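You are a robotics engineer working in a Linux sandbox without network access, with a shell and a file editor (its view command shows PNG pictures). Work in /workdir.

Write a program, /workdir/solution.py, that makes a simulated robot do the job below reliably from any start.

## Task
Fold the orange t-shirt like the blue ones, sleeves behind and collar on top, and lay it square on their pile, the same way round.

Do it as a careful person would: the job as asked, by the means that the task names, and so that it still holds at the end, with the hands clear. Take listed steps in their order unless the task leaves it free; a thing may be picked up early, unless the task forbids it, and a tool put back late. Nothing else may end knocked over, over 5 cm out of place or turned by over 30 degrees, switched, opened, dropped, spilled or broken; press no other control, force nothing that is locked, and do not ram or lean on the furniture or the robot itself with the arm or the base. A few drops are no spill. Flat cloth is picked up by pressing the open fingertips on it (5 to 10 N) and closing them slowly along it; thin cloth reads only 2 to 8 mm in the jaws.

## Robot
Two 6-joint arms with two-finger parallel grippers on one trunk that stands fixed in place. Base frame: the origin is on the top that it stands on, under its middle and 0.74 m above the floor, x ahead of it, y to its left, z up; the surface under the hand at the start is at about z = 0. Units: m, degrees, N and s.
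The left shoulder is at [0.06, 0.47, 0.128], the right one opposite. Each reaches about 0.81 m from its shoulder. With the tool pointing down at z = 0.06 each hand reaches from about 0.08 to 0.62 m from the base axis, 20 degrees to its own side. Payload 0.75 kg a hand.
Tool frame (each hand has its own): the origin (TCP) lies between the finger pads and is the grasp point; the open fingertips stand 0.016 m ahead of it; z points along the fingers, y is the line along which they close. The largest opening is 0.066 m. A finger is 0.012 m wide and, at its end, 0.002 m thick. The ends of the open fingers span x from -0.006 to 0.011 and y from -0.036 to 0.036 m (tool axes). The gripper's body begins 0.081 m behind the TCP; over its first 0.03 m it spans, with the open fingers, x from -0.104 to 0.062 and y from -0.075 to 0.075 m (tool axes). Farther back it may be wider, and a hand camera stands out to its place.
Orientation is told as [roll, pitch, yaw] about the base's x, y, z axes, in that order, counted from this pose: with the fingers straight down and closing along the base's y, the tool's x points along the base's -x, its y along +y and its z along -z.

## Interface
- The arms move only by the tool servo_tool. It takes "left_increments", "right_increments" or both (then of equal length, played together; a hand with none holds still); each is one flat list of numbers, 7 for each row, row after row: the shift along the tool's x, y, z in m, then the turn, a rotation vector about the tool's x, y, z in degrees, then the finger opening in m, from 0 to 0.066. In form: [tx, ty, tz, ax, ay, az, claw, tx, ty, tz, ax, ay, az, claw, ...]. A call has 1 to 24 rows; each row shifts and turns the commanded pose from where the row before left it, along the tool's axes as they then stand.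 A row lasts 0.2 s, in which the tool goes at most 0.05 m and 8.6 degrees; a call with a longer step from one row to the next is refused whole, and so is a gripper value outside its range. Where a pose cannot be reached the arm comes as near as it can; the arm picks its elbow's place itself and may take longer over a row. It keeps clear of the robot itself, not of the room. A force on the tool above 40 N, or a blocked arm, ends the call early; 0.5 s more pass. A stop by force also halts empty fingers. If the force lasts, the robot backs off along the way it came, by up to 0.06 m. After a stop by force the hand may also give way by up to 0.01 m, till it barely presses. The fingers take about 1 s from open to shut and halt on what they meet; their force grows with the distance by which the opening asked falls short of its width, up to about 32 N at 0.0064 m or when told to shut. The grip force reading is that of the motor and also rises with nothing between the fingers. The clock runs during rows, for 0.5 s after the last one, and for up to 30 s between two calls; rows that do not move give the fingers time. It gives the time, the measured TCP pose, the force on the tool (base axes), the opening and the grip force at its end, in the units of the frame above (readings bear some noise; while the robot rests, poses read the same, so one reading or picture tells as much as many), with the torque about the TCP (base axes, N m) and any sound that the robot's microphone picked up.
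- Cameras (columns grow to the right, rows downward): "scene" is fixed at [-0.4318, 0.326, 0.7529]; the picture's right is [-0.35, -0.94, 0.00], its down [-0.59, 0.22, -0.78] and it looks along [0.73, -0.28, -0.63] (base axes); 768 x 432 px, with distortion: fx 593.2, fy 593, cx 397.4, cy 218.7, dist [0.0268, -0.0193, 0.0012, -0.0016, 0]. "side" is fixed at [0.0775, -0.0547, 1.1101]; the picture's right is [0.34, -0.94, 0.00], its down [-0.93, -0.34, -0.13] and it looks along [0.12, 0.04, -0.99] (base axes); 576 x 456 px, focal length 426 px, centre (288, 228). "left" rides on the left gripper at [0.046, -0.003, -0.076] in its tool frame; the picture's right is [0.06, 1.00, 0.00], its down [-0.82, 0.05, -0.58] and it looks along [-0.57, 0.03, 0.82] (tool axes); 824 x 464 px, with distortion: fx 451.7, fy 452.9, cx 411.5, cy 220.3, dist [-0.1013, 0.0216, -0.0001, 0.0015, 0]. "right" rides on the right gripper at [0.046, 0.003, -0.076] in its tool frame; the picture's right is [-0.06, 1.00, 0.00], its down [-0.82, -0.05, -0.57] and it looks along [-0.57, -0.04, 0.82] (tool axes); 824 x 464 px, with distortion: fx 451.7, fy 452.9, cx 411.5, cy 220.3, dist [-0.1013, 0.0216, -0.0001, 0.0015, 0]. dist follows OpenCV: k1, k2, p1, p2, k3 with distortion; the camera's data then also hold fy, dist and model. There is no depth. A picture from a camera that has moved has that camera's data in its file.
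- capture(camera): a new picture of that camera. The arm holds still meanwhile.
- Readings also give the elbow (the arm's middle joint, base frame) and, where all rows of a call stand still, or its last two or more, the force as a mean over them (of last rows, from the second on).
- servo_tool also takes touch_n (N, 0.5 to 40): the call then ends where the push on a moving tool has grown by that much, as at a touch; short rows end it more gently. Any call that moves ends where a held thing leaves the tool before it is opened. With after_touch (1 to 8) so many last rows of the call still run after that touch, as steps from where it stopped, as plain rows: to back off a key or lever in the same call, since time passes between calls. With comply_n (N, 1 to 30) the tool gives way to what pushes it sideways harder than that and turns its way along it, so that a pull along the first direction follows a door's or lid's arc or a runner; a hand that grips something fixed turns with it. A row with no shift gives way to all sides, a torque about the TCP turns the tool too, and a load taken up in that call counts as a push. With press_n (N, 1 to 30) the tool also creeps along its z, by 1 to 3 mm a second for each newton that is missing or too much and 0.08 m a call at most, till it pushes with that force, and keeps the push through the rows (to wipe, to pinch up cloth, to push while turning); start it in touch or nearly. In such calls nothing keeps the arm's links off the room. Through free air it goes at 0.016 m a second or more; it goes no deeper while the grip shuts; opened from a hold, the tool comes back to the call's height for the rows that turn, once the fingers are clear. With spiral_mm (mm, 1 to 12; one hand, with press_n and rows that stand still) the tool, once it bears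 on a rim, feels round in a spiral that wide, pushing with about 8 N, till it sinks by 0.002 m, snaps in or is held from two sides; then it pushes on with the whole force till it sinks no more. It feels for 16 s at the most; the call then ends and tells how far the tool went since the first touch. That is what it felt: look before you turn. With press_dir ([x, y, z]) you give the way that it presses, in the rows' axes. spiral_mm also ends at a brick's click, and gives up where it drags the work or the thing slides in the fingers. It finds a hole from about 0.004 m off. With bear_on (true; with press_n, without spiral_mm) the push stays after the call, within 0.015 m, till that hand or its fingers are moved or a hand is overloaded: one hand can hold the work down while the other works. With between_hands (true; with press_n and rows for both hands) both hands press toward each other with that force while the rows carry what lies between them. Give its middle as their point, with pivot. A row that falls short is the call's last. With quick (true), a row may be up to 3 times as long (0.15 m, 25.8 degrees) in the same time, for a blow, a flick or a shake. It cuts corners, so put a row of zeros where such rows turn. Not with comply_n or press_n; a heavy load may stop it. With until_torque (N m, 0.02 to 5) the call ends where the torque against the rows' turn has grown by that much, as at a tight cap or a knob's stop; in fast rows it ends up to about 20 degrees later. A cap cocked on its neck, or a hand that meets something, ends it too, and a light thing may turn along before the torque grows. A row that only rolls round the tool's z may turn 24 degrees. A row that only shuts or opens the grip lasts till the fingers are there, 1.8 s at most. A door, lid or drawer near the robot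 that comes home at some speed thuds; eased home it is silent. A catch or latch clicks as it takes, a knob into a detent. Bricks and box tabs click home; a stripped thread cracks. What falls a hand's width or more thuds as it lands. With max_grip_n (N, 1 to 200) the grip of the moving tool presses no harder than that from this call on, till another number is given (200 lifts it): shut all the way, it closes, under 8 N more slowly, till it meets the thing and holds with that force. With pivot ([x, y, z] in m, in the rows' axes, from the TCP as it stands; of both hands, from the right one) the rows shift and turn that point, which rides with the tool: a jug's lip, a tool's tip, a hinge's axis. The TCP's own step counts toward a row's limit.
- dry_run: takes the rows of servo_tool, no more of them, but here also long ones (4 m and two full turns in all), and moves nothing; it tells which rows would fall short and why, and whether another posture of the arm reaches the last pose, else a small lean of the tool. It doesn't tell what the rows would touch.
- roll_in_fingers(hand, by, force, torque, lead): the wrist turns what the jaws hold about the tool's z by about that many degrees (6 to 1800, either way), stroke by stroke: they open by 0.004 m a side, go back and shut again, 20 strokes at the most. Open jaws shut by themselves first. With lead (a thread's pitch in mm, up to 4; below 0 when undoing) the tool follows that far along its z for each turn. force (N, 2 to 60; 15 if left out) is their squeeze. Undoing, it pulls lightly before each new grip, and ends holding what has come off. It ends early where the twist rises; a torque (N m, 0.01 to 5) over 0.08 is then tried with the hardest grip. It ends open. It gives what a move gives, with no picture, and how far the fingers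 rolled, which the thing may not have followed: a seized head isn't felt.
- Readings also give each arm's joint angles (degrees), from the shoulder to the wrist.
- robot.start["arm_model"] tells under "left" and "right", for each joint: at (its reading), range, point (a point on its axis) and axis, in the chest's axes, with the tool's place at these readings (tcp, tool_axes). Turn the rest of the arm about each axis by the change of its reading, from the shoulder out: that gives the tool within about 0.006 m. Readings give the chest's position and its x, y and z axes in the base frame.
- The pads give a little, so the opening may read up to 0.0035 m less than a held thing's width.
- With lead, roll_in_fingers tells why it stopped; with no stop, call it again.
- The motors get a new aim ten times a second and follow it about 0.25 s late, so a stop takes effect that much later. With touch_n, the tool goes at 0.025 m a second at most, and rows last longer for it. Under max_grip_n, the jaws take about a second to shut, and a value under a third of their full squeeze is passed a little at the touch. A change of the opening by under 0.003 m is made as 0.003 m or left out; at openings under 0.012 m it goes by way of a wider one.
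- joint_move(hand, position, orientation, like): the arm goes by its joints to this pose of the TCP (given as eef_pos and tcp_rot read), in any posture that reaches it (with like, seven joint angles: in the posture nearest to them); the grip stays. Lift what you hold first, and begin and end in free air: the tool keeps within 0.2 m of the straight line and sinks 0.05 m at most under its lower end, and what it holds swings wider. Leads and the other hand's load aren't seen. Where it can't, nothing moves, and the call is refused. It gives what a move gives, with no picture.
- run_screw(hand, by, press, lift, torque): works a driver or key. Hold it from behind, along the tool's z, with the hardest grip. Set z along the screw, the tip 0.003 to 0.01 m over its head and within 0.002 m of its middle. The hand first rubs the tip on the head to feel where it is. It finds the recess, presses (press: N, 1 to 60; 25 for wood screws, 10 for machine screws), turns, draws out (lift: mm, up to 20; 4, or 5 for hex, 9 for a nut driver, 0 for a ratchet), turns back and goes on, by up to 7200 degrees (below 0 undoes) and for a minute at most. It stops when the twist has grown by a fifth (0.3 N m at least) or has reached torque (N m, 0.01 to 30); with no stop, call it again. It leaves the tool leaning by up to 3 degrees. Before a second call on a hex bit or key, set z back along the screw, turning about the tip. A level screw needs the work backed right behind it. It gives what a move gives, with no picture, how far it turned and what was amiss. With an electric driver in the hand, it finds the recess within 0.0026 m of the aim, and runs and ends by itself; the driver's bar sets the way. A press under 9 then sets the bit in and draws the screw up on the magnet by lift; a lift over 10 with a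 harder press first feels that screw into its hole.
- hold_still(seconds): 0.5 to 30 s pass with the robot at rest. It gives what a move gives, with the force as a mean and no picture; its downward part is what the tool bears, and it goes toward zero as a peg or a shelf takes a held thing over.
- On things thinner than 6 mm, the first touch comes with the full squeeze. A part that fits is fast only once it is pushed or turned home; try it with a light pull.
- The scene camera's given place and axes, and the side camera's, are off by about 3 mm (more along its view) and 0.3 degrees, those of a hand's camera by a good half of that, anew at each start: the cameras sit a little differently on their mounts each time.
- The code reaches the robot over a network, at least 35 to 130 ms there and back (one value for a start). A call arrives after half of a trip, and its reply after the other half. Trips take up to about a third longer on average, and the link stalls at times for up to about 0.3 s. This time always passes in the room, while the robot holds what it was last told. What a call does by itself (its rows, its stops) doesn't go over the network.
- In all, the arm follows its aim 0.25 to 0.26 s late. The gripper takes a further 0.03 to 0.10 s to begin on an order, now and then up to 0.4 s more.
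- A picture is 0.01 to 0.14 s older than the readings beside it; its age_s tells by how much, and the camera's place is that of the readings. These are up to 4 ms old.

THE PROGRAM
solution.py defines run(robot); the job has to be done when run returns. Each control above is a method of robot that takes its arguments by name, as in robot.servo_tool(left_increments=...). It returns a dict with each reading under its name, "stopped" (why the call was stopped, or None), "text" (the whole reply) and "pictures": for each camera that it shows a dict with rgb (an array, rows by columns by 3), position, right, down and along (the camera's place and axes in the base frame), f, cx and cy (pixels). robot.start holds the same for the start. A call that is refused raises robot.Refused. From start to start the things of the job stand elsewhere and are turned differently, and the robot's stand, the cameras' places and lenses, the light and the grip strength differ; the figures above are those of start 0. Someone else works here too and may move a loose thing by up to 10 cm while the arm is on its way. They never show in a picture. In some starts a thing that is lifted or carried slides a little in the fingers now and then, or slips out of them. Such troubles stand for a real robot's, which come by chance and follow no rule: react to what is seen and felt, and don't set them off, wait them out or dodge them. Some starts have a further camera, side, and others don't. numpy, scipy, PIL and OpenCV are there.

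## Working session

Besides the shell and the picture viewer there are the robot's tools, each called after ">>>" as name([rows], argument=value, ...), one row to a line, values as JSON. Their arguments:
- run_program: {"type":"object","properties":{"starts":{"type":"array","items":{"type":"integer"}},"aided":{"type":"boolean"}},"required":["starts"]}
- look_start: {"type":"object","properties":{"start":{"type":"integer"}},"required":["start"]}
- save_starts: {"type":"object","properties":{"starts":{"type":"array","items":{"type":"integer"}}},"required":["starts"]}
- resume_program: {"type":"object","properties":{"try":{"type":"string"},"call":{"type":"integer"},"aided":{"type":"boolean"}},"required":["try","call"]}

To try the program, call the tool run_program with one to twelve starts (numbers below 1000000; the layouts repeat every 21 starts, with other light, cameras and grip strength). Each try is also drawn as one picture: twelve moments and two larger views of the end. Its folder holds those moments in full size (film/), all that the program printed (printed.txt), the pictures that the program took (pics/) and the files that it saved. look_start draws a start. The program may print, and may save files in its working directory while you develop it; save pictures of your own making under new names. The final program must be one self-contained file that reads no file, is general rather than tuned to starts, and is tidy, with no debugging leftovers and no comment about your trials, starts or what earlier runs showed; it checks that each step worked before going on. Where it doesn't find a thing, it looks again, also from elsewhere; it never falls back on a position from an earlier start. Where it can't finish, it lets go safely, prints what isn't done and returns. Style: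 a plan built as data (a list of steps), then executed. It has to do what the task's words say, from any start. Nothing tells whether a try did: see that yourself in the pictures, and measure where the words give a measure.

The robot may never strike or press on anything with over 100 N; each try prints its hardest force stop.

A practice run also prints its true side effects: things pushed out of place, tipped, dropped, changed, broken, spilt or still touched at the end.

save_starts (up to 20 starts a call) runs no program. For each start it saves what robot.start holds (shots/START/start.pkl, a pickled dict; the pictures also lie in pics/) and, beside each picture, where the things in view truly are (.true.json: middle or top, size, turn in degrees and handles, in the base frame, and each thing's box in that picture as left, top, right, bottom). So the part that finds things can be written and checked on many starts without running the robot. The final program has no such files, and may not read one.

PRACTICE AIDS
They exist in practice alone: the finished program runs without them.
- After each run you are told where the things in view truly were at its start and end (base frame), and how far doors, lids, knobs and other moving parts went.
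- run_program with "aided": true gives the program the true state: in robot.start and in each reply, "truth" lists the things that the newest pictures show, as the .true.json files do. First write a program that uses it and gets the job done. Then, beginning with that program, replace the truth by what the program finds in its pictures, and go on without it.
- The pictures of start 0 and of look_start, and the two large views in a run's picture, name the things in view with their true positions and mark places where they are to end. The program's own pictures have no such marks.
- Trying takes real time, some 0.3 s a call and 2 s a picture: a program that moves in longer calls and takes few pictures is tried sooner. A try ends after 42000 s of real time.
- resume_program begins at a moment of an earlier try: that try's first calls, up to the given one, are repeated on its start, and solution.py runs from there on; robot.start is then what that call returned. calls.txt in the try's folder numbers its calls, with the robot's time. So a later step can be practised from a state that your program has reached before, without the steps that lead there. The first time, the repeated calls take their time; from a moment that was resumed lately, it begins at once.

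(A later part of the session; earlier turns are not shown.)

```bash
cd /workdir; cat src/d_job.py
```

```text
# ---------------------------------------------------------------- looking

class Job:
    """What is known of the shirt and the pile, and what has been done so far."""

    def __init__(self, robot):
        self.arms = Arms(robot)
        self.cameras = [name for name in ("side", "scene") if name in robot.start["pictures"]]
        self.shirt = self.pile = self.package = None
        self.pile_in_view = None    # the pile in a hand's picture, where the side camera doesn't show it
        self.pile_from_above = False
        self.taken = []      # the steps begun since the last fresh beginning
        self.left_at = {}    # where the last finished step left what it "held", the "neck", "crease" or "package"
        self.draws = 0       # times drawn out in a row
        self.missed = []     # places where a pinch caught nothing
        self.layings = 0     # times laid on the pile
        self.aim_off = 0     # how far off the aim on the pile has turned out to be

    def look(self):
        self.package = None
        self.arms.park()
        fixed = {name: self.arms.picture(name) for name in self.cameras}
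        if "package" in self.left_at:
            self.look_at_shirt(fixed, PACKAGE_TOP)
            self.look_at_package(fixed)
        else:
            self.look_at_shirt(fixed, 0.005)
            self.look_at_pile(fixed)
        self.arms.park()

    def look_at_shirt(self, fixed, z):
        """Map the shirt from above; the hands' cameras fill in what the fixed one can't see."""
        maps = {name: picture.read(picture.orange, GRID, z) for name, picture in fixed.items()}
        seen, viewed = maps.get("side", np.zeros(CELLS)), np.zeros(CELLS, bool)
        for _ in range(5):
            known = filled(seen, maps["scene"])
            shirt = largest(known > 0.5)
            if area(shirt) < 0.008:
                shirt = abs(GRID - WORK_MIDDLE) < 0.3
            blind = GRID[largest(grown(shirt, 0.012) & unseen(seen) & ~viewed)]
            if len(blind) < 100:
                break
            place = blind[np.argmin(abs(blind - blind.mean()))]
            picture = self.arms.view(place)
            picture.align(known, z)
            seen = filled(seen, picture.read(picture.orange, GRID, z))
            viewed |= abs(GRID - place) < 0.06
        self.shirt = Shirt(filled(seen, maps["scene"]))

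    def look_at_pile(self, fixed):
        self.pile_from_above = False
        for name, picture in fixed.items():
            pile = find_pile(picture)
            if pile:
                self.pile = pile
                self.pile_from_above = name == "side" and picture.covers(pile(1.25 * PILE_OUTLINE), PACKAGE_TOP)
                return
        for place in PILE_SEARCH:
            self.pile = self.pile or find_pile(self.arms.view(place))
        if not self.pile:
            raise Trouble("the blue pile is not in sight")

    def look_at_package(self, fixed):
        """Compare the shirt with the pile from where the pile was measured."""
        if self.pile_from_above:
            self.package = Package(fixed["side"], self.pile)
        else:
            self.arms.park()
            picture, (origin, axis) = self.arms.view(self.pile.origin), self.pile_in_view
            origin += pile_shift(picture, self.pile_in_view, origin, 0.15)
            self.package = Package(picture, Frame(origin, axis))

    def survey_pile(self):
        """Measure the pile's far corners from close above, where it matters little that a hand's camera aims off."""
        for _ in range(3):
            corners = self.pile(FAR_CORNERS)
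            shifts = [pile_shift(self.arms.view(corner, CLOSE_UP), self.pile, corner, 0.05) for corner in corners]
            right, left = corners + shifts
            axis = -1j * unit(left - right)
            self.pile = Frame((left + right) / 2 - FAR_CORNERS.mean() * axis, axis)
            if max(map(abs, shifts)) < 0.022 and abs(abs(left - right) - PILE_WIDTH) < 0.02:
                break
        self.arms.park()
        self.pile_in_view = find_pile(self.arms.view(self.pile.origin))
        self.arms.park()
        if not self.pile_in_view:
            self.pile = None
            raise Trouble("the blue pile is not where it was seen")

    def pinch(self, choices):
        return self.arms.pinch(self.shirt, choices, self.pile)


# ---------------------------------------------------------------- how the shirt lies
# Each of these gives what its step needs to know, or None where the shirt doesn't lie that way.

def uncrossed(left, right):
    return abs(line_direction(left - right) - 90) < 118


def tips(job):
    """Points of the outline, those farthest from where the shirt was last held first."""
    shirt = job.shirt
    score = abs(shirt.outline - job.left_at.get("held", shirt.places.mean()))
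    for place in job.missed:
        score[abs(shirt.outline - place) < 0.04] -= 0.1
    found = []
    for _ in range(8):
        found.append(shirt.corner(score))
        score[abs(shirt.outline - found[-1]) < 0.04] = -1
    return found


def long_ends(job):
    """The two ends of a shirt that was drawn out long enough for them to be corners."""
    low = tips(job)[0]
    held = job.shirt.corner(abs(job.shirt.outline - low))
    return [(low, held)] if job.draws and abs(held - low) > 0.45 - 0.03 * job.draws else None


def diagonals(job):
    """Each end of an open hem with the sleeve across from it; first the pair that ends face up."""
    shirt = job.shirt
    misfit, frame = shirt.best_match(HEM)
    left, right = (shirt.nearest(shirt.extreme(frame, 135 * side) - 0.055j * side * frame.axis) for side in (1, -1))
    found = [(left, shirt.extreme(frame, -50)), (shirt.extreme(frame, 50), right)]
    found = [ends for ends in found if abs(ends[0] - ends[1]) > 0.33 and uncrossed(*ends)]
    if area(shirt.white) > PRINT_AREA / 7:
        found.reverse()
    is_open = misfit < (0.02 if area(shirt.mask) > 0.085 else 0.012)
    return found if found and is_open and not job.draws else None


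def open_sides(job):
    """Shoulders whose sleeve lies open, each with the hem's corner below it."""
    shirt, found = job.shirt, []
    hem_misfit, hem = shirt.best_match(HEM)
    for mirror, order in ((np.asarray, 1), (np.conj, -1)):
        misfit, frame = shirt.best_match(mirror(SLEEVE)[::order])
        corner, shoulder = shirt.extreme(frame, angle(mirror(heading(150)))), frame(mirror(SHOULDER_PINCH))
        is_hem = hem_misfit < 0.01 and abs(hem(HEM[1:3]) - frame(mirror(SLEEVE[3]))).min() < 0.07
        if misfit < 0.0046 and not is_hem and 0.24 < abs(corner - shoulder) < 0.42 and uncrossed(corner, shoulder):
            found.append((misfit, shirt.inside(corner), shoulder))
    return [side[1:] for side in sorted(found)] if found and "held" in job.left_at and not job.draws else None


def along_shoulder(shirt, outline, run):
    """The place to pinch a shoulder, so far along the outline from the neck's middle (left is positive)."""
    return shirt.inside(outline[round(run / OUTLINE_STEP)], 0.021)


def chest(job):
    """The outline from the neck on of a shirt that was laid flat, the neck's frame, and whether it is face up."""
    shirt = job.shirt
    outline, misfit = shirt.neck(job.left_at.get("neck", np.inf))
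    left, right = (along_shoulder(shirt, outline, run) for run in (SHOULDER_RUN, -SHOULDER_RUN))
    frame = Frame(outline[0], -1j * unit(left - right))
    face_up = area(abs(shirt.white - frame(PRINT)) < 0.08) > PRINT_AREA / 7
    print_fits = shirt.print is None or abs(shirt.print - frame(PRINT)) < 0.068
    return (outline, frame, face_up) if print_fits and misfit < (0.008 if face_up else 0.0055) else (None, None, None)


def side_to_turn(job):
    """The far side of a shirt that lies across, face down."""
    outline, frame, face_up = chest(job)
    if outline is None or face_up:
        return None
    side = job.shirt.inside(job.shirt.extreme(frame, 150)), along_shoulder(job.shirt, outline, SLEEVE_RUN)
    return [side] if 0.24 < abs(side[0] - side[1]) < 0.42 and uncrossed(*side) else None


def sleeve_shows(shirt, frame, side):
    """Whether the left (1) or right (-1) sleeve lies out beside the body; the frame is at the print."""
    own = frame.own(shirt.places)
    return max(max(side * span(own, along=along)) for along in (0, 0.02, 0.04)) > HALF_WIDTH + 0.018


def shoulders(job):
    """The left and right shoulder of a shirt that lies flat, face up, and whether they are taken at their ends.

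    A sleeve that is caught in its shoulder, and a hem that is folded behind, fall out of a grip beside the collar.
    """
    shirt = job.shirt
    outline, frame, face_up = chest(job)
    if not face_up or "shoulders" in job.left_at and area(shirt.mask) < 0.09:
        return None
    at_print = Frame(frame(PRINT.real), frame.axis)
    caught = ["crease" in job.left_at or "shoulders" in job.left_at and not sleeve_shows(shirt, at_print, side)
              for side in (1, -1)]
    both = [along_shoulder(shirt, outline, run) for run in np.where(caught, COLLAR_RUN, SHOULDER_RUN) * [1, -1]]
    return (both, not any(caught)) if abs(both[0] - both[1]) > 0.12 and uncrossed(*both) else None


def spread_frame(job):
    """The frame, at the print, of a shirt spread face up with its collar far; and its half width."""
    shirt = job.shirt
    if shirt.print is None:
        return None
    frame, stations = Frame(shirt.print, 1), np.arange(-0.22, -0.095, 0.01)
    for _ in range(3):
        own = frame.own(shirt.places)
        sides = np.array([span(own, along=along) for along in stations])
        slope, offset = np.polyfit(stations, sides.mean(1), 1)
        frame = Frame(frame(1j * offset), frame.axis * unit(1 + 1j * slope))
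    own, half_widths = frame.own(shirt.places), np.diff(sides)[:, 0] / 2
    ends = np.array([span(own, across=across) for across in (-0.06, 0.06)])
    hem = np.array([span(own, across=across)[0] for across in (-FOLD_LINE, FOLD_LINE)])
    checks = [abs(angle(frame.axis)) < 30,
              abs(half_widths - HALF_WIDTH).max() < 0.022,
              np.median(half_widths) > HALF_WIDTH,
              abs(frame.own(shirt.print).imag - PRINT.imag) < 0.02,
              abs(ends - [-0.26, 0.15]).max() < 0.032,
              hem.max() < -0.245,
              sleeve_shows(shirt, frame, 1)]
    return (frame, np.median(half_widths)) if all(checks) else None


def halved_frame(job):
    """The frame, at the crease, of a shirt with its hem folded behind; and its length."""
    shirt = job.shirt
    if shirt.print is None or "crease" not in job.left_at:
        return None
    frame, stations = Frame(shirt.print, FOLD_PLACE.axis), np.arange(-0.09, 0.091, 0.01)
    for _ in range(3):
        own = frame.own(shirt.places)
        slope, offset = np.polyfit(stations, [span(own, across=across)[0] for across in stations], 1)
        frame = Frame(frame(offset), frame.axis * unit(1 - 1j * slope))
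    own = frame.own(shirt.places)
    sides = np.median([span(own, along=along) for along in (0.02, 0.025, 0.03)], 0)
    middle = (sides.mean() - PRINT.imag) / 2
    length = np.mean([span(own, across=middle + across)[1] for across in (-0.055, 0.055)])
    checks = [abs(angle(frame.axis / FOLD_PLACE.axis)) < 25,
              abs(sides - middle - [-HALF_WIDTH, HALF_WIDTH]).max() < 0.04,
              abs(frame.own(shirt.print).real - HALF_LINE) < 0.03,
              -0.015 < length - PILE_LENGTH < 0.024]
    return (Frame(frame(1j * middle), frame.axis), length) if all(checks) else None


def package_shoulders(job):
    """The places beside the collar of a shirt that lies face up on the pile, clear of the pile's edges."""
    if not job.package or job.package.offset is None:
        return None
    own = job.package.places
    sides = np.clip(span(own, along=0.06)[::-1] + [-0.034, 0.034], -0.062, 0.062)
    ends = np.clip([span(own, across=across)[1] - 0.03 for across in sides], 0.04, 0.08)
    return job.pile(ends + 1j * sides) if sides[0] - sides[1] > 0.09 else None


# ---------------------------------------------------------------- the steps
# Each is given what the look found, and returns where it has left which part of the shirt.

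def pair(left, right, middle, direction, opening=0.036):
    """Pinches for both hands on a line that will be carried to a middle and a direction."""
    grips = {}
    for hand, place, side in zip(HANDS, (left, right), (0.14, -0.14)):
        swing = angle((middle + side * heading(direction) - SHOULDER[hand]) / (place - SHOULDER[hand]))
        grips[hand] = Grip(place, left - right, opening, spin=direction - line_direction(left - right) - swing)
    return grips


def trail(arms, hand):
    """Hang the shirt from one hand and lay it out long."""
    over = HANG_PLACE[hand]
    arms.move({hand: [shifted(arms.sent[hand], [0, 0, 0.16]), pose_at((over + WORK_MIDDLE) / 2, 0.36, 20),
                      pose_at(over, 0.54, 40)]}, rest=1)
    arms.check_hold([hand])
    arms.move({hand: [pose_at(over + share * (TRAIL_END - over), z, 38)
                      for share, z in ((0.03, 0.48), (0.55, 0.27), (1, 0.03))]})
    arms.release([hand], 0.035)
    return {"held": TRAIL_END}


def lay_flat(job, hold, start, end, drop, direction=90):
    """Hang the shirt, which reaches `drop` below the hands, and lay it down from start to end."""
    way = unit(end - start)
    hold.go((hold.middle, hold.direction, max(hold.height, 0.14)), (start + 0.09 * way, direction, drop + 0.05), rest=1)
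    hold.go((start, direction, drop + 0.01), (end - 0.08 * way, direction, 0.085), (end, direction, 0.02))
    job.arms.release(HANDS, 0.03)
    return {"held": end}


def draw_out(job, tips):
    own = job.pile.own(job.shirt.places)
    on_pile = job.shirt.places[(abs(own.real) < 0.07) & (abs(own.imag) < 0.05)]
    if area(on_pile) > 0.004:
        place = on_pile[np.argmin(abs(on_pile - job.pile(0.05 + 0.04j)))]
        choices = [{hand: Grip(place, job.pile.axis, 0.04, z=PILE_TOP + 0.025)} for hand in reversed(HANDS)]
    else:
        choices = [{hand: Grip(job.shirt.inside(tip), job.shirt.inside(tip) - tip, 0.04)}
                   for hand in HANDS for tip in tips]
    job.taken.clear()
    job.missed.append(tips[0])
    hand, = job.pinch(choices)
    job.missed.clear()
    return trail(job.arms, hand)


def open_by_ends(job, choices):
    start, end = 0.14 + 0.12j, 0.465 + 0.195j
    hold = Hold(job.arms, job.pinch(pair(*map(job.shirt.inside, ends), start, 105) for ends in choices))
    hold.length = 0.32
    return lay_flat(job, hold, start, end, 0.34, 105)


def lay_across(job, sides):
    """Lay the shirt with its collar to the right, where either hand reaches either shoulder.

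    It is drawn towards the robot, so that the held sleeve, which may land on top, is the right one.
    """
    aside = np.clip(job.pile(PILE_OUTLINE).imag.max() + 0.06, 0, 0.04)
    start, end = 0.53 + (0.17 + aside) * 1j, 0.2 + 0.175j + aside * (0.5 + 1j)
    hold = Hold(job.arms, job.pinch(pair(*side, end, 86) for side in sides))
    hold.length = max(hold.length, 0.32)
    return {**lay_flat(job, hold, start, end, 0.35, 86), "neck": end + 0.11 - 0.225j}


def lay_lengthwise(job, hold):
    start, end = 0.115 + 0.18j, 0.485 + 0.18j
    return {**lay_flat(job, hold, start, end, 0.38), "neck": end + 0.05}


def spread(job, found):
    both, by_ends = found
    grips = pair(*both, WORK_MIDDLE, 90, 0.036 if by_ends else 0.03)
    hold = Hold(job.arms, job.pinch([grips, dict(reversed(grips.items()))]))
    hold.length = np.clip(0.26, hold.length + 0.02, hold.length + (0.04 if by_ends else 0.025))
    left_at = lay_lengthwise(job, hold)
    return {**left_at, "shoulders": left_at["held"]} if by_ends else left_at


def take_back(job, shoulders):
    """Lift a poorly laid shirt off the pile, so that it falls open, and learn from how far off it lay."""
    grips = {hand: Grip(place, (shoulders[0] - shoulders[1]) * side, 0.032, 30, z=PILE_TOP + 0.015)
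             for hand, place, side in zip(HANDS, shoulders, (-1, 1))}
    hold = Hold(job.arms, job.pinch([grips]))
    job.taken.clear()
    job.left_at = {}
    off = job.aim_off + 0.6 * job.package.offset
    job.aim_off = unit(off) * min(abs(off), 0.012)
    hold.length += 0.02
    hold.go((hold.middle, hold.direction, 0.14), (WORK_MIDDLE - 0.15j, 90, 0.36))
    return lay_lengthwise(job, hold)


def fold_hem_behind(job, found):
    """Hang the shirt over its middle line and lay it down with the hem half underneath."""
    frame, half_width = found
    pile = FOLD_PLACE.own(job.pile(PILE_OUTLINE))
    place = Frame(FOLD_PLACE(np.clip(pile.real.max() + 0.06, 0, 0.04)), FOLD_PLACE.axis)
    direction = angle(place.axis) + 90
    sides = frame(-HALF_LINE + (half_width - 0.018) * np.array([1j, -1j]))
    hold = Hold(job.arms, job.pinch([pair(*sides, place.origin, direction, 0.034)]))
    hold.length += 0.02
    hold.go((hold.middle, hold.direction, 0.12), (place(0.255), direction, 0.25), rest=1)
    hold.go((place(0.25), direction, 0.208), (place(0.06), direction, 0.058, -15, -20),
            (place(0.005), direction, 0.017, -25, -40), step=0.035)
    job.arms.release(HANDS, 0.02)
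    return {"crease": place.origin, "neck": place(PILE_LENGTH - 0.01)}


def lay_on_pile(job, found):
    """Hang the shirt from its left fold line and lay it on the pile so that both sides turn under."""
    frame, length = found
    if not job.pile_from_above:
        job.survey_pile()
    crease_end, collar_end = 0.02, 0.155
    hold = Hold(job.arms, job.pinch([{
        "left": Grip(frame(collar_end + 1j * FOLD_LINE), frame.axis, 0.05, -19, FOUR_LAYERS),
        "right": Grip(frame(crease_end + 1j * FOLD_LINE), frame.axis, 0.052, 27, FOUR_LAYERS)}]),
        floor=PILE_TOP + 0.02)
    hold.length += 0.018
    way = zigzag(Frame(job.pile((crease_end + collar_end - length) / 2 - job.aim_off), job.pile.axis), hold.length)
    over, direction, z = way[0][:3]
    hold.go((hold.middle - 0.06j * frame.axis, hold.direction, 0.2),
            (max(over.real, CLEAR_OF_TRUNK) + 1j * over.imag, direction, z), rest=1)
    hold.trim()
    job.left_at, job.layings = {"package": job.pile.origin}, job.layings + 1
    hold.go(*way, step=0.04)
    job.arms.release(HANDS)
    return job.left_at


def zigzag(target, length):
    """Waypoints over the pile, with as long a drag as the left arm's reach allows."""
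    def furthest(along):
        across = np.arange(-0.2, 0.1, 0.002)
        return across[np.argmax(abs(target(along + length / 2 + 1j * across) - SHOULDER["left"]) < 0.8)]

    share = np.interp(furthest(0), [LONG_DRAG[:, 1].min(), SHORT_DRAG[:, 1].min()], [1, 0])
    way = []
    for along, left, right, z, left_roll, right_roll, rise in SHORT_DRAG + share * (LONG_DRAG - SHORT_DRAG):
        left = max(left, furthest(along))
        tip = target(along + length / 2 + 1j * left)
        direction = angle(target.axis) + np.degrees(np.arcsin(min((left - right) / length, 0.55)))
        half = length / 2 * heading(direction)
        left_roll *= np.clip((0.74 - abs(tip - SHOULDER["left"])) / 0.14, 0, 1)
        right_roll += 25 * np.clip((0.145 - abs(tip - 2 * half - TRUNK)) / 0.03, 0, 1)
        way.append((tip - half, direction, PILE_TOP + z, left_roll, right_roll, rise))
    return way


# ---------------------------------------------------------------- the plan

# After each look the last step is taken whose `find` gives something and that has tries left.
Step = namedtuple("Step", "name find act tries")
PLAN = [
    Step("draw the shirt out", tips, draw_out, 1),
    Step("open it by its ends", long_ends, open_by_ends, 2),
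    Step("open it by hem and sleeve", diagonals, open_by_ends, 2),
    Step("lay it across by a shoulder", open_sides, lay_across, 2),
    Step("turn it over", side_to_turn, lay_across, 2),
    Step("spread it face up", shoulders, spread, 5),
    Step("fold the hem behind", spread_frame, fold_hem_behind, 3),
    Step("lay it on the pile with the sleeves behind", halved_frame, lay_on_pile, 3),
    Step("take it back off the pile", package_shoulders, take_back, 2),
]
MOST_STEPS, STEPS_TO_REDO = 70, 10


def take_next_step(job):
    for step in reversed(PLAN):
        found = step.find(job) if job.taken.count(step) < step.tries else None
        if found is None:
            continue
        print(step.name)
        job.taken.append(step)
        try:
            job.left_at = step.act(job, found)
        except OutOfReach as trouble:
            print(f"  {trouble}")
            continue
        job.draws = job.draws + 1 if step is PLAN[0] else 0
        return


def put_down(job):
    """Lay the shirt out long with a hand that still holds it up."""
    arms = job.arms
    carrier = [hand for hand in HANDS if arms.holds(hand) and arms.sent[hand][2] > 0.06][:1]
    others = [hand for hand in HANDS if hand not in carrier and not arms.is_parked(hand)]
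    if others:
        arms.release(others, 0.035)
        arms.park(others)
    if carrier:
        job.left_at = {}
        job.left_at, job.draws = trail(arms, *carrier), 1


def let_go(job):
    """Put down whatever the hands still hold, and take them clear, one by one if need be."""
    arms = job.arms
    for move in [lambda: put_down(job)] + [lambda hand=hand: arms.park([hand]) for hand in 2 * HANDS]:
        try:
            move()
        except (Trouble, arms.robot.Refused) as trouble:
            print(f"  while letting go: {trouble}")


def is_to_stay(job, steps_left):
    """Whether the shirt on the pile is neat, or so nearly that one more laying is unlikely to better it."""
    worst = max(job.package.faults.values())
    return worst <= 1 + 0.05 * (job.layings - 1) or steps_left < STEPS_TO_REDO


def faults(job):
    shares = job.package.faults if job.package else {"is not folded and on the pile": np.inf}
    return ", ".join(fault for fault, share in shares.items() if share > 1)


def run(robot):
    job = Job(robot)
    for steps_left in range(MOST_STEPS, -1, -1):
        try:
            job.look()
            if not steps_left or job.package and is_to_stay(job, steps_left):
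                break
            if job.package:
                print(f"  the shirt {faults(job)}")
            take_next_step(job)
        except (Trouble, robot.Refused) as trouble:
            print(f"  {trouble}")
            let_go(job)
    print(f"Not done: the shirt {faults(job)}." if faults(job) else "The shirt lies folded on the pile.")
```

```bash
cd /workdir; cat src/b_see.py; cat dev/build.py; cat dev/tail.py 2>/dev/null | head -120; cat dev/ed.py
```

```text
# ---------------------------------------------------------------- pictures

CELL, CORNER, CELLS = 0.002, -0.11 - 0.5j, (345, 560)
GRID = CORNER + CELL * (np.arange(CELLS[0])[:, None] + 1j * np.arange(CELLS[1]))
OUTLINE_STEP = 0.004


def on_grid(layer, places):
    """A layer of the table's grid, read at any places."""
    cell = (np.asarray(places) - CORNER) / CELL
    return ndimage.map_coordinates(layer, [cell.real, cell.imag], order=1, output=float)


def grown(mask, distance):
    if not mask.any():
        return mask
    return ndimage.distance_transform_edt(~mask) <= distance / CELL


def largest(mask):
    labels, count = ndimage.label(mask)
    return labels == 1 + np.argmax(np.bincount(labels.ravel())[1:]) if count else mask


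def unseen(layer):
    """The hidden parts of a layer; shadows along an edge are too thin to count."""
    return grown(~grown(abs(layer) > 0.5, 0.01), 0.016)


def filled(layer, other):
    """A layer with its unseen parts taken from another."""
    return np.where(unseen(layer) & (abs(other) > abs(layer)), other, layer)


class Picture:
    """A picture in which orange and blue are 1, other things -1, and the dark robot 0."""

    def __init__(self, data):
        self.data = data
        self.position = np.array(data["position"], float)
        self.axes = np.array([data["right"], data["down"], data["along"]], float)
        rgb = cv2.GaussianBlur(data["rgb"].astype(np.float32), (0, 0), 0.6)
        light = rgb.sum(-1)
        warmth = (1.5 * rgb[..., 0] - 0.5 * light) / (light + 30)
        grey, coloured = abs(warmth) < 0.06, (warmth > 0.2) | (warmth < -0.12)
        table = max(np.percentile(light[grey], 85) if grey.any() else 0,
                    1.7 * np.median(light[coloured]) if coloured.any() else 0)
        bright = light > 0.52 * table
        if (grey & bright).any():
            warmth -= np.median(warmth[grey & bright])
        orange = (warmth > 0.15) & (light > 0.15 * table)
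        blue = (warmth < -0.095) & (light > 0.1 * table)
        self.orange = np.where(orange, 1, -1.0 * (bright | blue)).astype(np.float32)
        self.blue = np.where(blue, 1, -1.0 * bright).astype(np.float32) * ~orange
        self.shade = np.log(data["rgb"][..., 0] + 5.0)

    def read(self, layer, places, z):
        """What a layer shows at places at the height z; 0 outside the picture."""
        x, y, depth = np.moveaxis((raised(places, z) - self.position) @ self.axes.T, -1, 0)
        x, y = x / np.maximum(depth, 1e-3), y / np.maximum(depth, 1e-3)
        r = x * x + y * y
        k1, k2, p1, p2, k3 = self.data.get("dist", (0,) * 5)
        gain = 1 + k1 * r + k2 * r ** 2 + k3 * r ** 3
        column = (x * gain + 2 * p1 * x * y + p2 * (r + 2 * x * x)) * self.data["f"]
        row = (y * gain + p1 * (r + 2 * y * y) + 2 * p2 * x * y) * self.data.get("fy", self.data["f"])
        pixel = [row + self.data["cy"], column + self.data["cx"]]
        return ndimage.map_coordinates(layer, pixel, order=1) * (r < 2)

    def covers(self, places, z):
        return self.read(self.shade, places, z).all()

    def align(self, reference, z):
        """Turn a hand's camera, whose aim reads some degrees off, to agree with a map of the shirt."""
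        seen = self.read(self.orange, GRID, z)
        shirt = largest(seen > 0.5)
        rim = grown(shirt, 0.012) & grown(seen < -0.5, 0.012) & (abs(seen) > 0.5)
        if rim.sum() < 300:
            return
        rays, sign = raised(GRID[rim][::4], z) - self.position, np.sign(seen[rim][::4])

        def misfit(turn, layer):
            turned = Rotation.from_rotvec(turn, degrees=True).apply(rays)
            hits = below(self.position + turned * (z - self.position[2]) / turned[:, 2:])
            return 0.0005 * np.dot(turn, turn) - np.mean(sign * on_grid(layer, hits))

        coarse, fine = (ndimage.gaussian_filter(reference, blur) for blur in (3, 1.2))
        turns = np.mgrid[-6:7, -6:7, -4:5:4].reshape(3, -1).T
        turn = min(turns, key=lambda turn: misfit(turn, coarse))
        turn = minimize(misfit, turn, (fine,), "Nelder-Mead",
                        options={"initial_simplex": turn + np.eye(4, 3), "xatol": 0.05}).x
        self.axes = Rotation.from_rotvec(turn, degrees=True).apply(self.axes)

    def shift_of(self, layer, reference, place, z, radius=0.05):
        """How far a layer lies from its map around a place, and how well the two then agree."""
        reach, play = round(1.4 * radius / CELL), 15

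        def patch(size):
            steps = CELL * np.arange(-size, size + 1)
            return place + steps[:, None] + 1j * steps

        seen = self.read(layer, patch(reach), z) * np.exp(-abs(patch(reach) - place) ** 2 / radius ** 2)
        known = on_grid(reference, patch(reach + play))
        score = cv2.matchTemplate(known.astype(np.float32), seen.astype(np.float32), cv2.TM_CCORR)
        shifts = place - patch(play)
        best = np.argmax(score - 1.2e5 * abs(shifts) ** 2)
        return shifts.flat[best], score.flat[best] / (abs(seen).sum() + 1)


def area(cells):
    return np.count_nonzero(cells) * CELL ** 2


def cloth_and_print(seen):
    """The cells of a map that belong to the orange shirt, and those of its white print."""
    orange = largest(ndimage.binary_closing(seen > 0))
    cloth = ndimage.binary_fill_holes(orange)
    return cloth, ndimage.binary_opening(cloth & ~orange & (seen < -0.5), iterations=2)


class Shirt:
    """The orange shirt as seen from above."""

    def __init__(self, seen):
        self.seen = seen
        self.mask, white = cloth_and_print(seen)
        if area(self.mask) < 0.008:
            raise Trouble("the orange shirt is not in sight")
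        self.places, self.white = GRID[self.mask], GRID[white]
        self.print = self.white.mean() if 0.6 < area(white) / PRINT_AREA < 1.45 else None
        smooth = ndimage.gaussian_filter(self.mask.astype(float), 1) > 0.5
        contours = cv2.findContours(smooth.astype(np.uint8), cv2.RETR_EXTERNAL, cv2.CHAIN_APPROX_NONE)[0]
        columns, rows = max(contours, key=len)[:, 0].T
        line = ndimage.gaussian_filter1d(GRID[rows, columns], 1.5, mode="wrap")
        if (line.conj() * np.roll(line, -1)).imag.sum() < 0:
            line = line[::-1]
        self.outline = line = spaced(np.r_[line, line[0]], OUTLINE_STEP)
        before, after = np.roll(line, 6), np.roll(line, -6)
        self.sharpness = ((before - line) / unit(after - before)).imag

    def inside(self, place, depth=0.02):
        """The place that far in from a point of the outline."""
        near = self.places[abs(self.places - place) < 0.04]
        return place + depth * unit(near.mean() - place)

    def nearest(self, place):
        return self.outline[np.argmin(abs(self.outline - place))]

    def match(self, shape):
        """For each point of the outline, how far the stretch from there on is from a shape, and its frame."""
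        shape = spaced(shape, OUTLINE_STEP)
        count, middle = len(self.outline), shape.mean()
        stretch = self.outline[(np.arange(count)[:, None] + np.arange(len(shape))) % count]
        turn = unit(stretch @ (shape - middle).conj())
        origin = stretch.mean(1) - turn * middle
        misfit = np.sqrt(np.mean(abs(stretch - origin[:, None] - turn[:, None] * shape) ** 2, 1))
        return misfit, list(map(Frame, origin, turn))

    def best_match(self, shape):
        misfit, frames = self.match(shape)
        return misfit.min(), frames[misfit.argmin()]

    def corner(self, score):
        """The point of the outline with the best score, sharp corners preferred."""
        return self.outline[np.argmax(score + 2.5 * self.sharpness)]

    def extreme(self, frame, direction):
        """The corner that lies farthest in a direction of a frame."""
        return self.corner((frame.own(self.outline) / heading(direction)).real)

    def neck(self, expected):
        """The outline, begun where it is most like the neck's middle near a place, and how far from it it is."""
        half = round(abs(np.diff(NECK)).sum() / 2 / OUTLINE_STEP)
        misfit = np.roll(self.match(NECK)[0], half) + (abs(self.outline - expected) > 0.08)
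        return np.roll(self.outline, -np.argmin(misfit)), misfit.min()


def fit_pile(picture, guess, reach, turn):
    """The pile's frame near a guess, and the share of its outline that the picture confirms."""
    own = spaced(PILE_OUTLINE, 0.008)
    outward = -1j * unit(np.roll(own, -1) - np.roll(own, 1))

    def edges(pose, blur):
        frame = Frame(pose[0] + 1j * pose[1], heading(300 * pose[2]))
        places, normals = frame(own), frame.axis * outward
        facing = ((below(picture.position) - places) / normals).real > 0
        depths = blur * np.array([[-1.5], [-0.9], [-0.3], [0.3], [0.9], [1.5]])
        blue = picture.read(picture.blue, places + depths * normals, np.where(facing, 0.006, PILE_TOP - 0.004))
        return frame, (blue[:3].mean(0) - blue[3:].mean(0)) / 2

    def misfit(pose, blur):
        return -edges(pose, blur)[1].mean()

    steps, turns = np.arange(-reach, reach + 1e-6, 0.015), np.arange(-turn, turn + 1, 10)
    poses = [(guess.origin.real + x, guess.origin.imag + y, (angle(guess.axis) + t) / 300)
             for x in steps for y in steps for t in turns]
    pose = np.array(min(poses, key=lambda pose: misfit(pose, 0.015)))
    for blur in (0.012, 0.005):
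        pose = minimize(misfit, pose, (blur,), "Nelder-Mead",
                        options={"initial_simplex": pose + blur * np.eye(4, 3), "xatol": 3e-4}).x
    frame, found = edges(pose, 0.008)
    return frame, np.mean(found > 0.4)


def find_pile(picture):
    """The frame of the blue pile in a picture, or None."""
    blue = largest(picture.read(picture.blue, GRID, PILE_TOP) > 0.5)
    if area(blue) < 0.01:
        return None
    frame, confirmed = fit_pile(picture, Frame(GRID[blue].mean(), 1), 0.06, 50)
    return frame if confirmed > 0.33 else None


def pile_shift(picture, pile, place, radius):
    """How far the pile's edges around a place lie off its frame in a hand's picture."""
    own = pile.own(GRID)
    collar_end = np.interp(abs(own.imag), PILE_SIDE[:4].imag, PILE_SIDE[:4].real)
    inside = (abs(own.imag) < PILE_WIDTH / 2) & (own.real > -PILE_LENGTH / 2) & (own.real < collar_end)
    return picture.shift_of(picture.blue, 2.0 * inside - 1, place, PILE_TOP - 0.004, radius)[0]


class Package:
    """The shirt on the pile: how far off it lies, and its faults, each as a share of what is allowed."""

    def __init__(self, picture, pile):
        steps = np.arange(-0.2, 0.2, CELL)
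        own = steps[:, None] + 1j * steps
        orange, blue, shade = (picture.read(layer, pile(own), PACKAGE_TOP)
                               for layer in (picture.orange, picture.blue, picture.shade))
        cloth, white = cloth_and_print(orange)
        self.offset, self.faults = None, {"does not lie face up on the pile": np.inf}
        if area(white) < PRINT_AREA / 2:
            return
        self.places = places = own[cloth]
        middle = own[white].mean() - 1j * PRINT.imag
        size = np.array([PILE_LENGTH, PILE_WIDTH])
        ends = np.median([span(places, across=across) for across in (-0.06, -0.045, 0.045, 0.06)], 0)
        sides = np.median([span(places, along=along) for along in (-0.08, -0.04, 0, 0.04)], 0)
        edges = np.array([ends, sides]) - size[:, None] * [-0.5, 0.5]
        beyond = np.maximum(abs(own.real) - size[0] / 2, abs(own.imag) - size[1] / 2)
        collar = (own.real > 0.035) & (abs((own - middle).imag) < 0.06)
        plain = ndimage.binary_erosion(orange > 0.9, iterations=4) & cloth & ~collar
        self.offset = edges[0].mean() + 1j * edges[1, 1]
        self.faults = {
            "has an edge off the pile's": abs(edges).max() / 0.022,
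            "differs from the pile in size": abs([np.ptp(places.real), np.ptp(places.imag)] - size).max() / 0.024,
            "sticks out": beyond[cloth].max() / 0.017,
            "is not square": abs(PILE_OUTLINE[:, None] - places).min(1).max() / 0.036,
            "has its collar off the middle": abs(middle.imag - sides.mean()) / 0.02,
            "has a fold across its print": (1 - area(white) / PRINT_AREA) / 0.11,
            "is not smooth": np.percentile(ndimage.gaussian_gradient_magnitude(shade, 1.2)[plain], 95) / 0.068,
            "lies beside the pile": area((blue > 0.5) & (beyond > 0.025)) / 0.002}
"""build.py [tail ...] : solution.py from src, with optional dev tails"""
import sys
s=''.join(open('/workdir/src/'+f).read() for f in('a_head.py','b_see.py','c_arms.py','d_job.py'))
for t in sys.argv[1:]: s+='\n\n'+open('/workdir/dev/'+t+'.py').read()
open('/workdir/solution.py','w').write(s)
# ---- development logging
exec(r'''
import pickle as _pickle, time as _time, os as _os
np.set_printoptions(precision=3,suppress=True,linewidth=200); cv2.setNumThreads(1)
_LOG=open('log.txt','w'); _T0=_time.time()
START_NO=int(_os.getcwd().split('start')[-1].split('_')[0]) if 'start' in _os.getcwd() else 0
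def log(*a):
    _LOG.write(' '.join(map(str,a))+'\n'); _LOG.flush()
class Logged:
    STD=('time:','left_','right_','chest','left joints','right joints','stops so far')
    def __init__(s,r): s._r=r; s.start=r.start; s.Refused=r.Refused; s._n=0; s._f=open('log.pkl','wb'); s.truth=None; s.pile=None; s.t=0; s._w('start',{},r.start)
    def _w(s,name,kw,rep):
        d={k:v for k,v in rep.items() if k!='pictures'}
        if rep.get('pictures'): d['pictures']={c:{k:(v if k!='rgb' else cv2.imencode('.jpg',v,[1,95])[1]) for k,v in p.items()} for c,p in rep['pictures'].items()}
        for o in rep.get('truth') or []:
            if 'orange' in o['name']: s.truth=o
            if 'blue' in o['name'] and o['centre'][2]>.02: s.pile=o
        s.t=rep.get('time',s.t)
        _pickle.dump((s._n,name,kw,d),s._f); s._f.flush()
    def mark(s,tag,**kw):
        _pickle.dump((s._n,'mark',tag,dict(kw,truth_now=s.truth,pile_now=s.pile)),s._f); s._f.flush()
        o=s.truth
        log('#%d t=%.1f real=%.0f'%(s._n,s.t,_time.time()-_T0),tag,('top %s open %s'%(o.get('top_z'),o['lies_open'])) if o else '')
    def __getattr__(s,name):
        f=getattr(s._r,name)
        def g(**kw):
            try: rep=f(**kw)
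            except s.Refused as e:
                log('  #%d %s REFUSED %s'%(s._n+1,name,e)); raise
            s._n+=1; s._w(name,kw,rep)
            ex=[l for l in rep['text'].split('\n') if not l.startswith(s.STD) and 'every row is in reach' not in l]
            if ex and name!='capture': log('  !! #%d %s: %s'%(s._n,name,' | '.join(ex)[:330]))
            return rep
        return g
def print(*a): log('>> #%d t=%.1f'%(_R._n,_R.t),*a); _pickle.dump((_R._n,'mark','print',{'text':' '.join(map(str,a))}),_R._f); _R._f.flush()
def _after(cls,name,f):
    old=getattr(cls,name)
    def new(*a,**k):
        r=old(*a,**k); f(r,*a,**k); return r
    setattr(cls,name,new)
def _show(arms,tag,hands=HANDS):
    for h in hands:
        m=arms.measured(h); L=arms.reading
        log('    %s #%d t=%.1f'%(tag,_R._n,L['time']),h,m[:3],np.round(m[3:6]),'err',np.round((m-arms.sent[h])[:3]*1000),'F',L[h+'_wrist_force'],'op',L[h+'_opening'],L[h+'_gripper_force'])
def _looked(r,job):
    _R.mark('look',seen=np.round(job.shirt.seen*100).astype(np.int8),pile=tuple(job.pile),left_at=dict(job.left_at))
    t=_R.pile; e=''
    if t: T=Frame(below(t['centre']),heading(t['yaw']+90)); e='err %s %.1f'%(np.round(T.own(job.pile.origin)*1000),angle(job.pile.axis/T.axis))
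    if job.package: log('    FAULTS',job.package.offset and np.round(job.package.offset*1000),' '.join('%s %.2f'%(k.split()[-1][:6],v) for k,v in job.package.faults.items()))
    log('    pile',np.round(job.pile.origin,3),round(angle(job.pile.axis),1),job.pile_from_above,e)
_after(Job,'look',_looked)
_after(Job,'survey_pile',lambda r,job:log('    surveyed',np.round(job.pile.origin,3),round(angle(job.pile.axis),1),_R.pile and (_R.pile['centre'],_R.pile['yaw']+90)))
_after(Picture,"shift_of",lambda r,*a:log("    shift",np.round(r[0]*1000),"agree %.2f"%r[1]))
_after(Arms,'view',lambda r,arms,place,*a:log('    view',np.round(place,3),a))
_after(Arms,'press',lambda r,arms,grips:(_R.mark('grips',grips={h:tuple(g) for h,g in grips.items()}),_show(arms,'press',grips)))
def _gone(r,hold,*a,**k):
    _show(hold.arms,'hold'); _R.capture(camera='scene'); _R.mark('hang')
_after(Hold,'go',_gone)
_check=Arms.check_hold
def _checked(arms,hands):
    if not all(arms.holds(h) for h in hands): _show(arms,'lost',hands)
    _check(arms,hands)
Arms.check_hold=_checked
_run=run
def run(robot):
    global _R
    _R=Logged(robot)
    try: _run(_R)
    except Exception:
        import traceback; log(traceback.format_exc()); raise
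''')
def sub(f,a,b):
    p='/workdir/src/'+f; s=open(p).read(); assert s.count(a)==1,(f,s.count(a),a); open(p,'w').write(s.replace(a,b))
def between(f,a,b,new):
    """replace from a up to (not including) b"""
    p='/workdir/src/'+f; s=open(p).read(); assert s.count(a)==1,(f,a); i=s.index(a); j=s.index(b,i+1); open(p,'w').write(s[:i]+new+s[j:])
```

```bash
cd /workdir; ls dev | tr '\n' ' '; echo; ls runs | tail -5; ls runs/072*; cat dev/sum.sh; cat dev/looks.py; cat dev/story2.py
```

```text
build.py e10.py e11.py e14.py e15.py e16.py e18.py e20.py e22.py e23.py e24.py e29.py e30.py e31.py e32.py e33.py e34.py e35.py e36.py e37.py e8.py e9.py ed.py fake.py fake2.py fake3.py film.py gv.py hang.py hv.py lib0.py lib1.py lib2.py lib3.py lib4.py lib5.py lib6.py log.txt logwrap.py looks.py lv.py lz.py mont.py noside.py pack.py piles.py pk.py rs.py sheet.py short.py sleeves.pkl story.py story2.py strip.py sum.sh sv.py t1.py t10.py t11.py t12.py t13.py t14.py t15.py t16.py t17.py t18.py t19.py t2.py t20.py t21.py t22.py t23.py t24.py t25.py t26.py t27.py t28.py t29.py t3.py t30.py t31.py t32.py t33.py t34.py t35.py t36.py t37.py t4.py t5.py t6.py t7.py t8.py t9.py tail.py util.py vb.py vs.py vv.py vz.py zb.py zc.py zh.py zhang.py zlog.py zoom.py zp.py zq.py zr.py zs.sh zt.py zv.py 
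072_start2111
072_start2112
072_start2118
072_start2119
072_start2120
runs/072_start2100:
calls.txt
film
film.png
log.pkl
log.txt
packs.pkl
pics
printed.txt
solution.py

runs/072_start2101:
calls.txt
film
film.png
log.pkl
log.txt
packs.pkl
pics
printed.txt
solution.py

runs/072_start2102:
calls.txt
film
film.png
log.pkl
log.txt
packs.pkl
pics
printed.txt
solution.py

runs/072_start2104:
calls.txt
film
film.png
log.pkl
log.txt
packs.pkl
pics
printed.txt
solution.py

runs/072_start2105:
calls.txt
film
film.png
log.pkl
log.txt
packs.pkl
pics
printed.txt
solution.py

runs/072_start2107:
calls.txt
film
film.png
log.pkl
log.txt
packs.pkl
pics
printed.txt
solution.py

runs/072_start2108:
calls.txt
film
film.png
log.pkl
log.txt
packs.pkl
pics
printed.txt
solution.py

runs/072_start2111:
calls.txt
film
film.png
log.pkl
log.txt
packs.pkl
pics
printed.txt
solution.py

runs/072_start2112:
calls.txt
film
film.png
log.pkl
log.txt
packs.pkl
pics
printed.txt
solution.py

runs/072_start2118:
calls.txt
film
film.png
log.pkl
log.txt
packs.pkl
pics
printed.txt
solution.py

runs/072_start2119:
calls.txt
film
film.png
log.pkl
log.txt
packs.pkl
pics
printed.txt
solution.py

runs/072_start2120:
calls.txt
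film
film.png
log.pkl
log.txt
packs.pkl
pics
printed.txt
solution.py
for r in $(ls -d /workdir/runs/$1_start* | sort -t t -k3 -n); do echo -n "== ${r##*start}: "; grep -E '^>>|!!|REFUSED|FAULTS|Error' $r/log.txt | sed -E 's/^>> #[0-9]+ t=[0-9.]+ //; s/draw the shirt out/D/; s/open it by its ends/E/; s/lay it across by (one side|a shoulder)/S/; s/turn the sleeve off the chest/V/; s/open it by hem and sleeve/C/; s/spread it face up/P/; s/turn it over/F/; s/fold the hem behind/H/; s/lay it on the pile.*/Z/; s/take it back off the pile/U/; s/Not done.*/NOT/; s/The shirt lies.*/DONE/; s/  !! (#[0-9]+) dry_run: (.)[a-z]+ hand[^(]*\(row [0-9, ]+: the arm (would meet the |is )?([a-z]+).*/(dry \2 \4)/' | cut -c1-110 | tr '\n' ' '; grep ' look ' $r/log.txt | tail -1 | cut -d' ' -f2,3; done
import sys,glob,os; sys.path.insert(0,'/workdir/dev'); sys.path.insert(0,'/workdir')
from util import *
def looks(pattern):
    """[(label, seen, truth, previous step, left_at, pile, next step)] cached"""
    out=[]
    for run in sorted(glob.glob('/workdir/runs/'+pattern)):
        c=run+'/looks.pkl'
        if not os.path.exists(c):
            L=[]; prev=''
            for n,name,kw,d in load(run):
                if name!='mark': continue
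                if kw=='print':
                    if not d['text'].startswith(' '): prev=d['text']; L[-1]['next']=prev
                    else: prev='!'+prev
                if kw=='look': L.append(dict(label='%s#%d'%(run.split('start')[-1],n),seen=d['seen'],truth=d['truth_now'],prev=prev,left_at=d['left_at'],pile=d['pile'],next=''))
            pickle.dump(L,open(c,'wb'))
        out+=pickle.load(open(c,'rb'))
    return out
def draw(S,sh,l,marks=(),size=200,text=''):
    im=np.full(S.CELLS+(3,),200,np.uint8); im[abs(sh.seen)<.5]=120; im[sh.seen>.5]=(60,110,220)
    px=lambda p:(int(round((p-S.CORNER).imag/S.CELL)),int(round((p-S.CORNER).real/S.CELL)))
    t=l['truth']
    if t:
        for p,c in zip(t['own_corners']+[t['neck']],[(255,0,0),(255,0,0),(0,200,0),(0,200,0),(255,0,255)]): cv2.circle(im,px(p[0]+1j*p[1]),4,c,-1)
    for m,c in marks:
        m=np.atleast_1d(m)
        if len(m)==1: cv2.circle(im,px(m[0]),7,c,2)
        else: cv2.polylines(im,[np.array([px(p) for p in m])],False,c,2)
    im=cv2.resize(im[25:345,170:490][::-1,::-1],(size,size),interpolation=cv2.INTER_AREA)
    cv2.putText(im,l['label'],(2,11),0,.4,(0,0,0),1); cv2.putText(im,text,(2,size-4),0,.4,(0,0,0),1); return im
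"""story2.py out.png size run-number start... : one row of looks a start"""
from story import *
S=int(sys.argv[2]); rows=[story('/workdir/runs/%s_start%s'%(sys.argv[3],s),S) for s in sys.argv[4:]]
rows=[r[1:] for r in rows]; n=min(int(__import__("os").environ.get("N",8)),max(map(len,rows)))
mont(sum([r+[r[0]*0]*(-len(r)%n) for r in rows],[]),n,sys.argv[1])
```

```bash
cd /workdir; bash dev/sum.sh 072 | cut -c1-900
```

```text
== 2100: D E C   the right hand holds no cloth C   the right hand holds no cloth D E S C D D E D D E C   the right hand holds no cloth D D E D D E D D E D E S P H Z     FAULTS (10+15j) pile's 0.80 size 1.71 out 1.26 square 0.63 middle 0.46 print 0.53 smooth 0.75 pile 0.00 NOT t=793.7 real=11361
== 2101: D D D E S P H Z     FAULTS (-8+18j) pile's 0.80 size 0.88 out 1.15 square 0.31 middle 0.09 print 0.59 smooth 0.66 pile 0.00   the shirt sticks out U   the right hand holds no cloth E D D D E D D E S F P H Z     FAULTS (-3+19j) pile's 0.84 size 1.21 out 1.26 square 0.47 middle 0.22 print 0.23 smooth 0.69 pile 0.00   the shirt differs from the pile in size, sticks out U P H Z     FAULTS (-1+1j) pile's 0.66 size 1.29 out 1.26 square 0.29 middle 0.11 print 0.65 smooth 0.85 pile 0.00   the shirt differs from the pile in size, sticks out U D E D NOT t=890.1 real=13105
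== 2102: D E C   the shirt no longer lies as it was seen C   the shirt no longer lies as it was seen D E S F P H Z     FAULTS (-1+14j) pile's 0.61 size 1.13 out 0.91 square 0.44 middle 0.10 print 0.97 smooth 0.73 pile 0.00   the shirt differs from the pile in size U P P P C   !! #325 servo_tool: stopped in row 1 (left hand): the force on the tool passed its limit at 58 N (the readin   stopped in row 1 (left hand): the force on the tool passed its limit at 58 N (the readings are from after th C D E S F P   !! #447 servo_tool: stopped in row 1 (left hand): the held thing left the tool; the commanded pose is now th   stopped in row 1 (left hand): the held thing left the tool; the commanded pose is now the measured one P   the left hand holds no cloth P   the left hand holds no cloth P   the left hand holds no cloth P D E D E NOT t=825.5 real=11760
== 2104: D E C   the left hand holds no cloth C S P   !! #114 servo_tool: left hand out of reach, approached as far as the arm can: row 1 (row 1: the arm is stret   !! #115 servo_tool: left hand out of reach, approached as far as the arm can: row 1 (row 1: the arm is stret H Z     FAULTS (4+10j) pile's 0.43 size 0.88 out 0.68 square 0.24 middle 0.11 print 0.12 smooth 0.61 pile 0.00 DONE t=222.0 real=3682
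== 2105: D E C S P H Z     FAULTS (-1+3j) pile's 0.57 size 1.04 out 0.79 square 0.66 middle 0.18 print 1.52 smooth 1.28 pile 0.00   the shirt differs from the pile in size, has a fold across its print, is not smooth U P H P   !! #215 servo_tool: right hand out of reach, approached as far as the arm can: row 1 (row 1: joint 2 at its    !! #216 servo_tool: right hand out of reach, approached as far as the arm can: row 1 (row 1: joint 2 at its    !! #217 servo_tool: right hand out of reach, approached as far as the arm can: row 1 (row 1: joint 2 at its  P S   the place to pinch is out of reach C S (dry r other) P H P C D E S P H Z     FAULTS (9-3j) pile's 0.61 size 0.71 out 1.38 square 1.11 middle 0.99 print 0.29 smooth 0.76 pile 0.00   the shirt sticks out, is not square U P P C S C NOT t=898.2 real=13094
== 2107: D E C C   the right hand holds no cloth D E S F P P   !! #192 servo_tool: stopped in row 1 (right hand): the force on the tool passed its limit at 40 N (the readi   stopped in row 1 (right hand): the force on the tool passed its limit at 40 N (the readings are from after t P   !! #206 servo_tool: right hand out of reach, approached as far as the arm can: row 1 (row 1: joint 2 at its    !! #207 servo_tool: stopped in row 1 (right hand): the force on the tool passed its limit at 40 N (the readi   stopped in row 1 (right hand): the force on the tool passed its limit at 40 N (the readings are from after t P   !! #221 servo_tool: stopped in row 1 (right hand): the force on the tool passed its limit at 40 N (the readi   stopped in row 1 (right hand): the force on the tool passed its limit at 40 N (the readings are from after t P   !! #235 servo_tool: right hand out of reach, approache
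== 2108: D E S P P P H Z     FAULTS (-28+10j) pile's 1.52 size 1.04 out 2.09 square 0.59 middle 0.07 print 0.19 smooth 0.85 pile 0.00   the shirt has an edge off the pile's, differs from the pile in size, sticks out U   the left hand holds no cloth     FAULTS (-26+13j) pile's 1.34 size 1.04 out 1.85 square 0.58 middle 0.32 print 0.18 smooth 0.77 pile 0.00   the shirt has an edge off the pile's, differs from the pile in size, sticks out U   !! #212 servo_tool: stopped in row 1 (left hand): the held thing left the tool; the commanded pose is now th   stopped in row 1 (left hand): the held thing left the tool; the commanded pose is now the measured one     FAULTS (-26+10j) pile's 1.30 size 0.96 out 1.85 square 0.62 middle 0.34 print 0.30 smooth 0.79 pile 0.00   the shirt has an edge off the pile's, sticks out D D E D D E D D D E C   the right hand holds no cloth C D E S F P P C   the right 
== 2111: D E S C D E S F P P P   !! #209 servo_tool: stopped in row 8 (right hand): the held thing left the tool; the commanded pose is now t   stopped in row 8 (right hand): the held thing left the tool; the commanded pose is now the measured one D E C S P H Z     FAULTS (4-2j) pile's 0.48 size 0.63 out 1.03 square 1.23 middle 0.69 print 1.24 smooth 0.84 pile 0.00   the shirt sticks out, is not square, has a fold across its print U   the place to pinch is out of reach D D E D E C D E S F P P   !! #597 servo_tool: stopped in row 15 (right hand): the held thing left the tool; the commanded pose is now    stopped in row 15 (right hand): the held thing left the tool; the commanded pose is now the measured one NOT t=849.9 real=12097
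== 2112: D E C D E   the right hand holds no cloth E D E S P H Z     FAULTS (10+12j) pile's 0.66 size 1.88 out 1.38 square 0.72 middle 0.32 print 0.11 smooth 0.64 pile 0.00   the shirt differs from the pile in size, sticks out U P P C D E C S F P H Z     FAULTS (-10+7j) pile's 1.07 size 1.63 out 1.62 square 0.30 middle 0.31 print 1.02 smooth 0.96 pile 0.00   the shirt has an edge off the pile's, differs from the pile in size, sticks out, has a fold across its print U P H Z     FAULTS (10-4j) pile's 1.07 size 1.46 out 1.74 square 0.72 middle 0.40 print 0.15 smooth 0.90 pile 0.00 NOT t=814.9 real=11809
== 2118: D E C D D E D E S P H Z     FAULTS (4+1j) pile's 0.34 size 0.46 out 0.79 square 0.68 middle 0.29 print 0.43 smooth 0.77 pile 0.00 DONE t=335.1 real=5309
== 2119: D E C   the right hand holds no cloth C S P H Z     FAULTS (-7+1j) pile's 0.39 size 0.21 out 0.44 square 0.76 middle 0.55 print -0.93 smooth 0.54 pile 0.00 DONE t=266.9 real=3791
== 2120: D E C S P P P P P H Z     FAULTS 6j pile's 0.34 size 0.79 out 0.79 square 0.29 middle 0.09 print -0.48 smooth 0.60 pile 0.00 DONE t=348.1 real=4778
```

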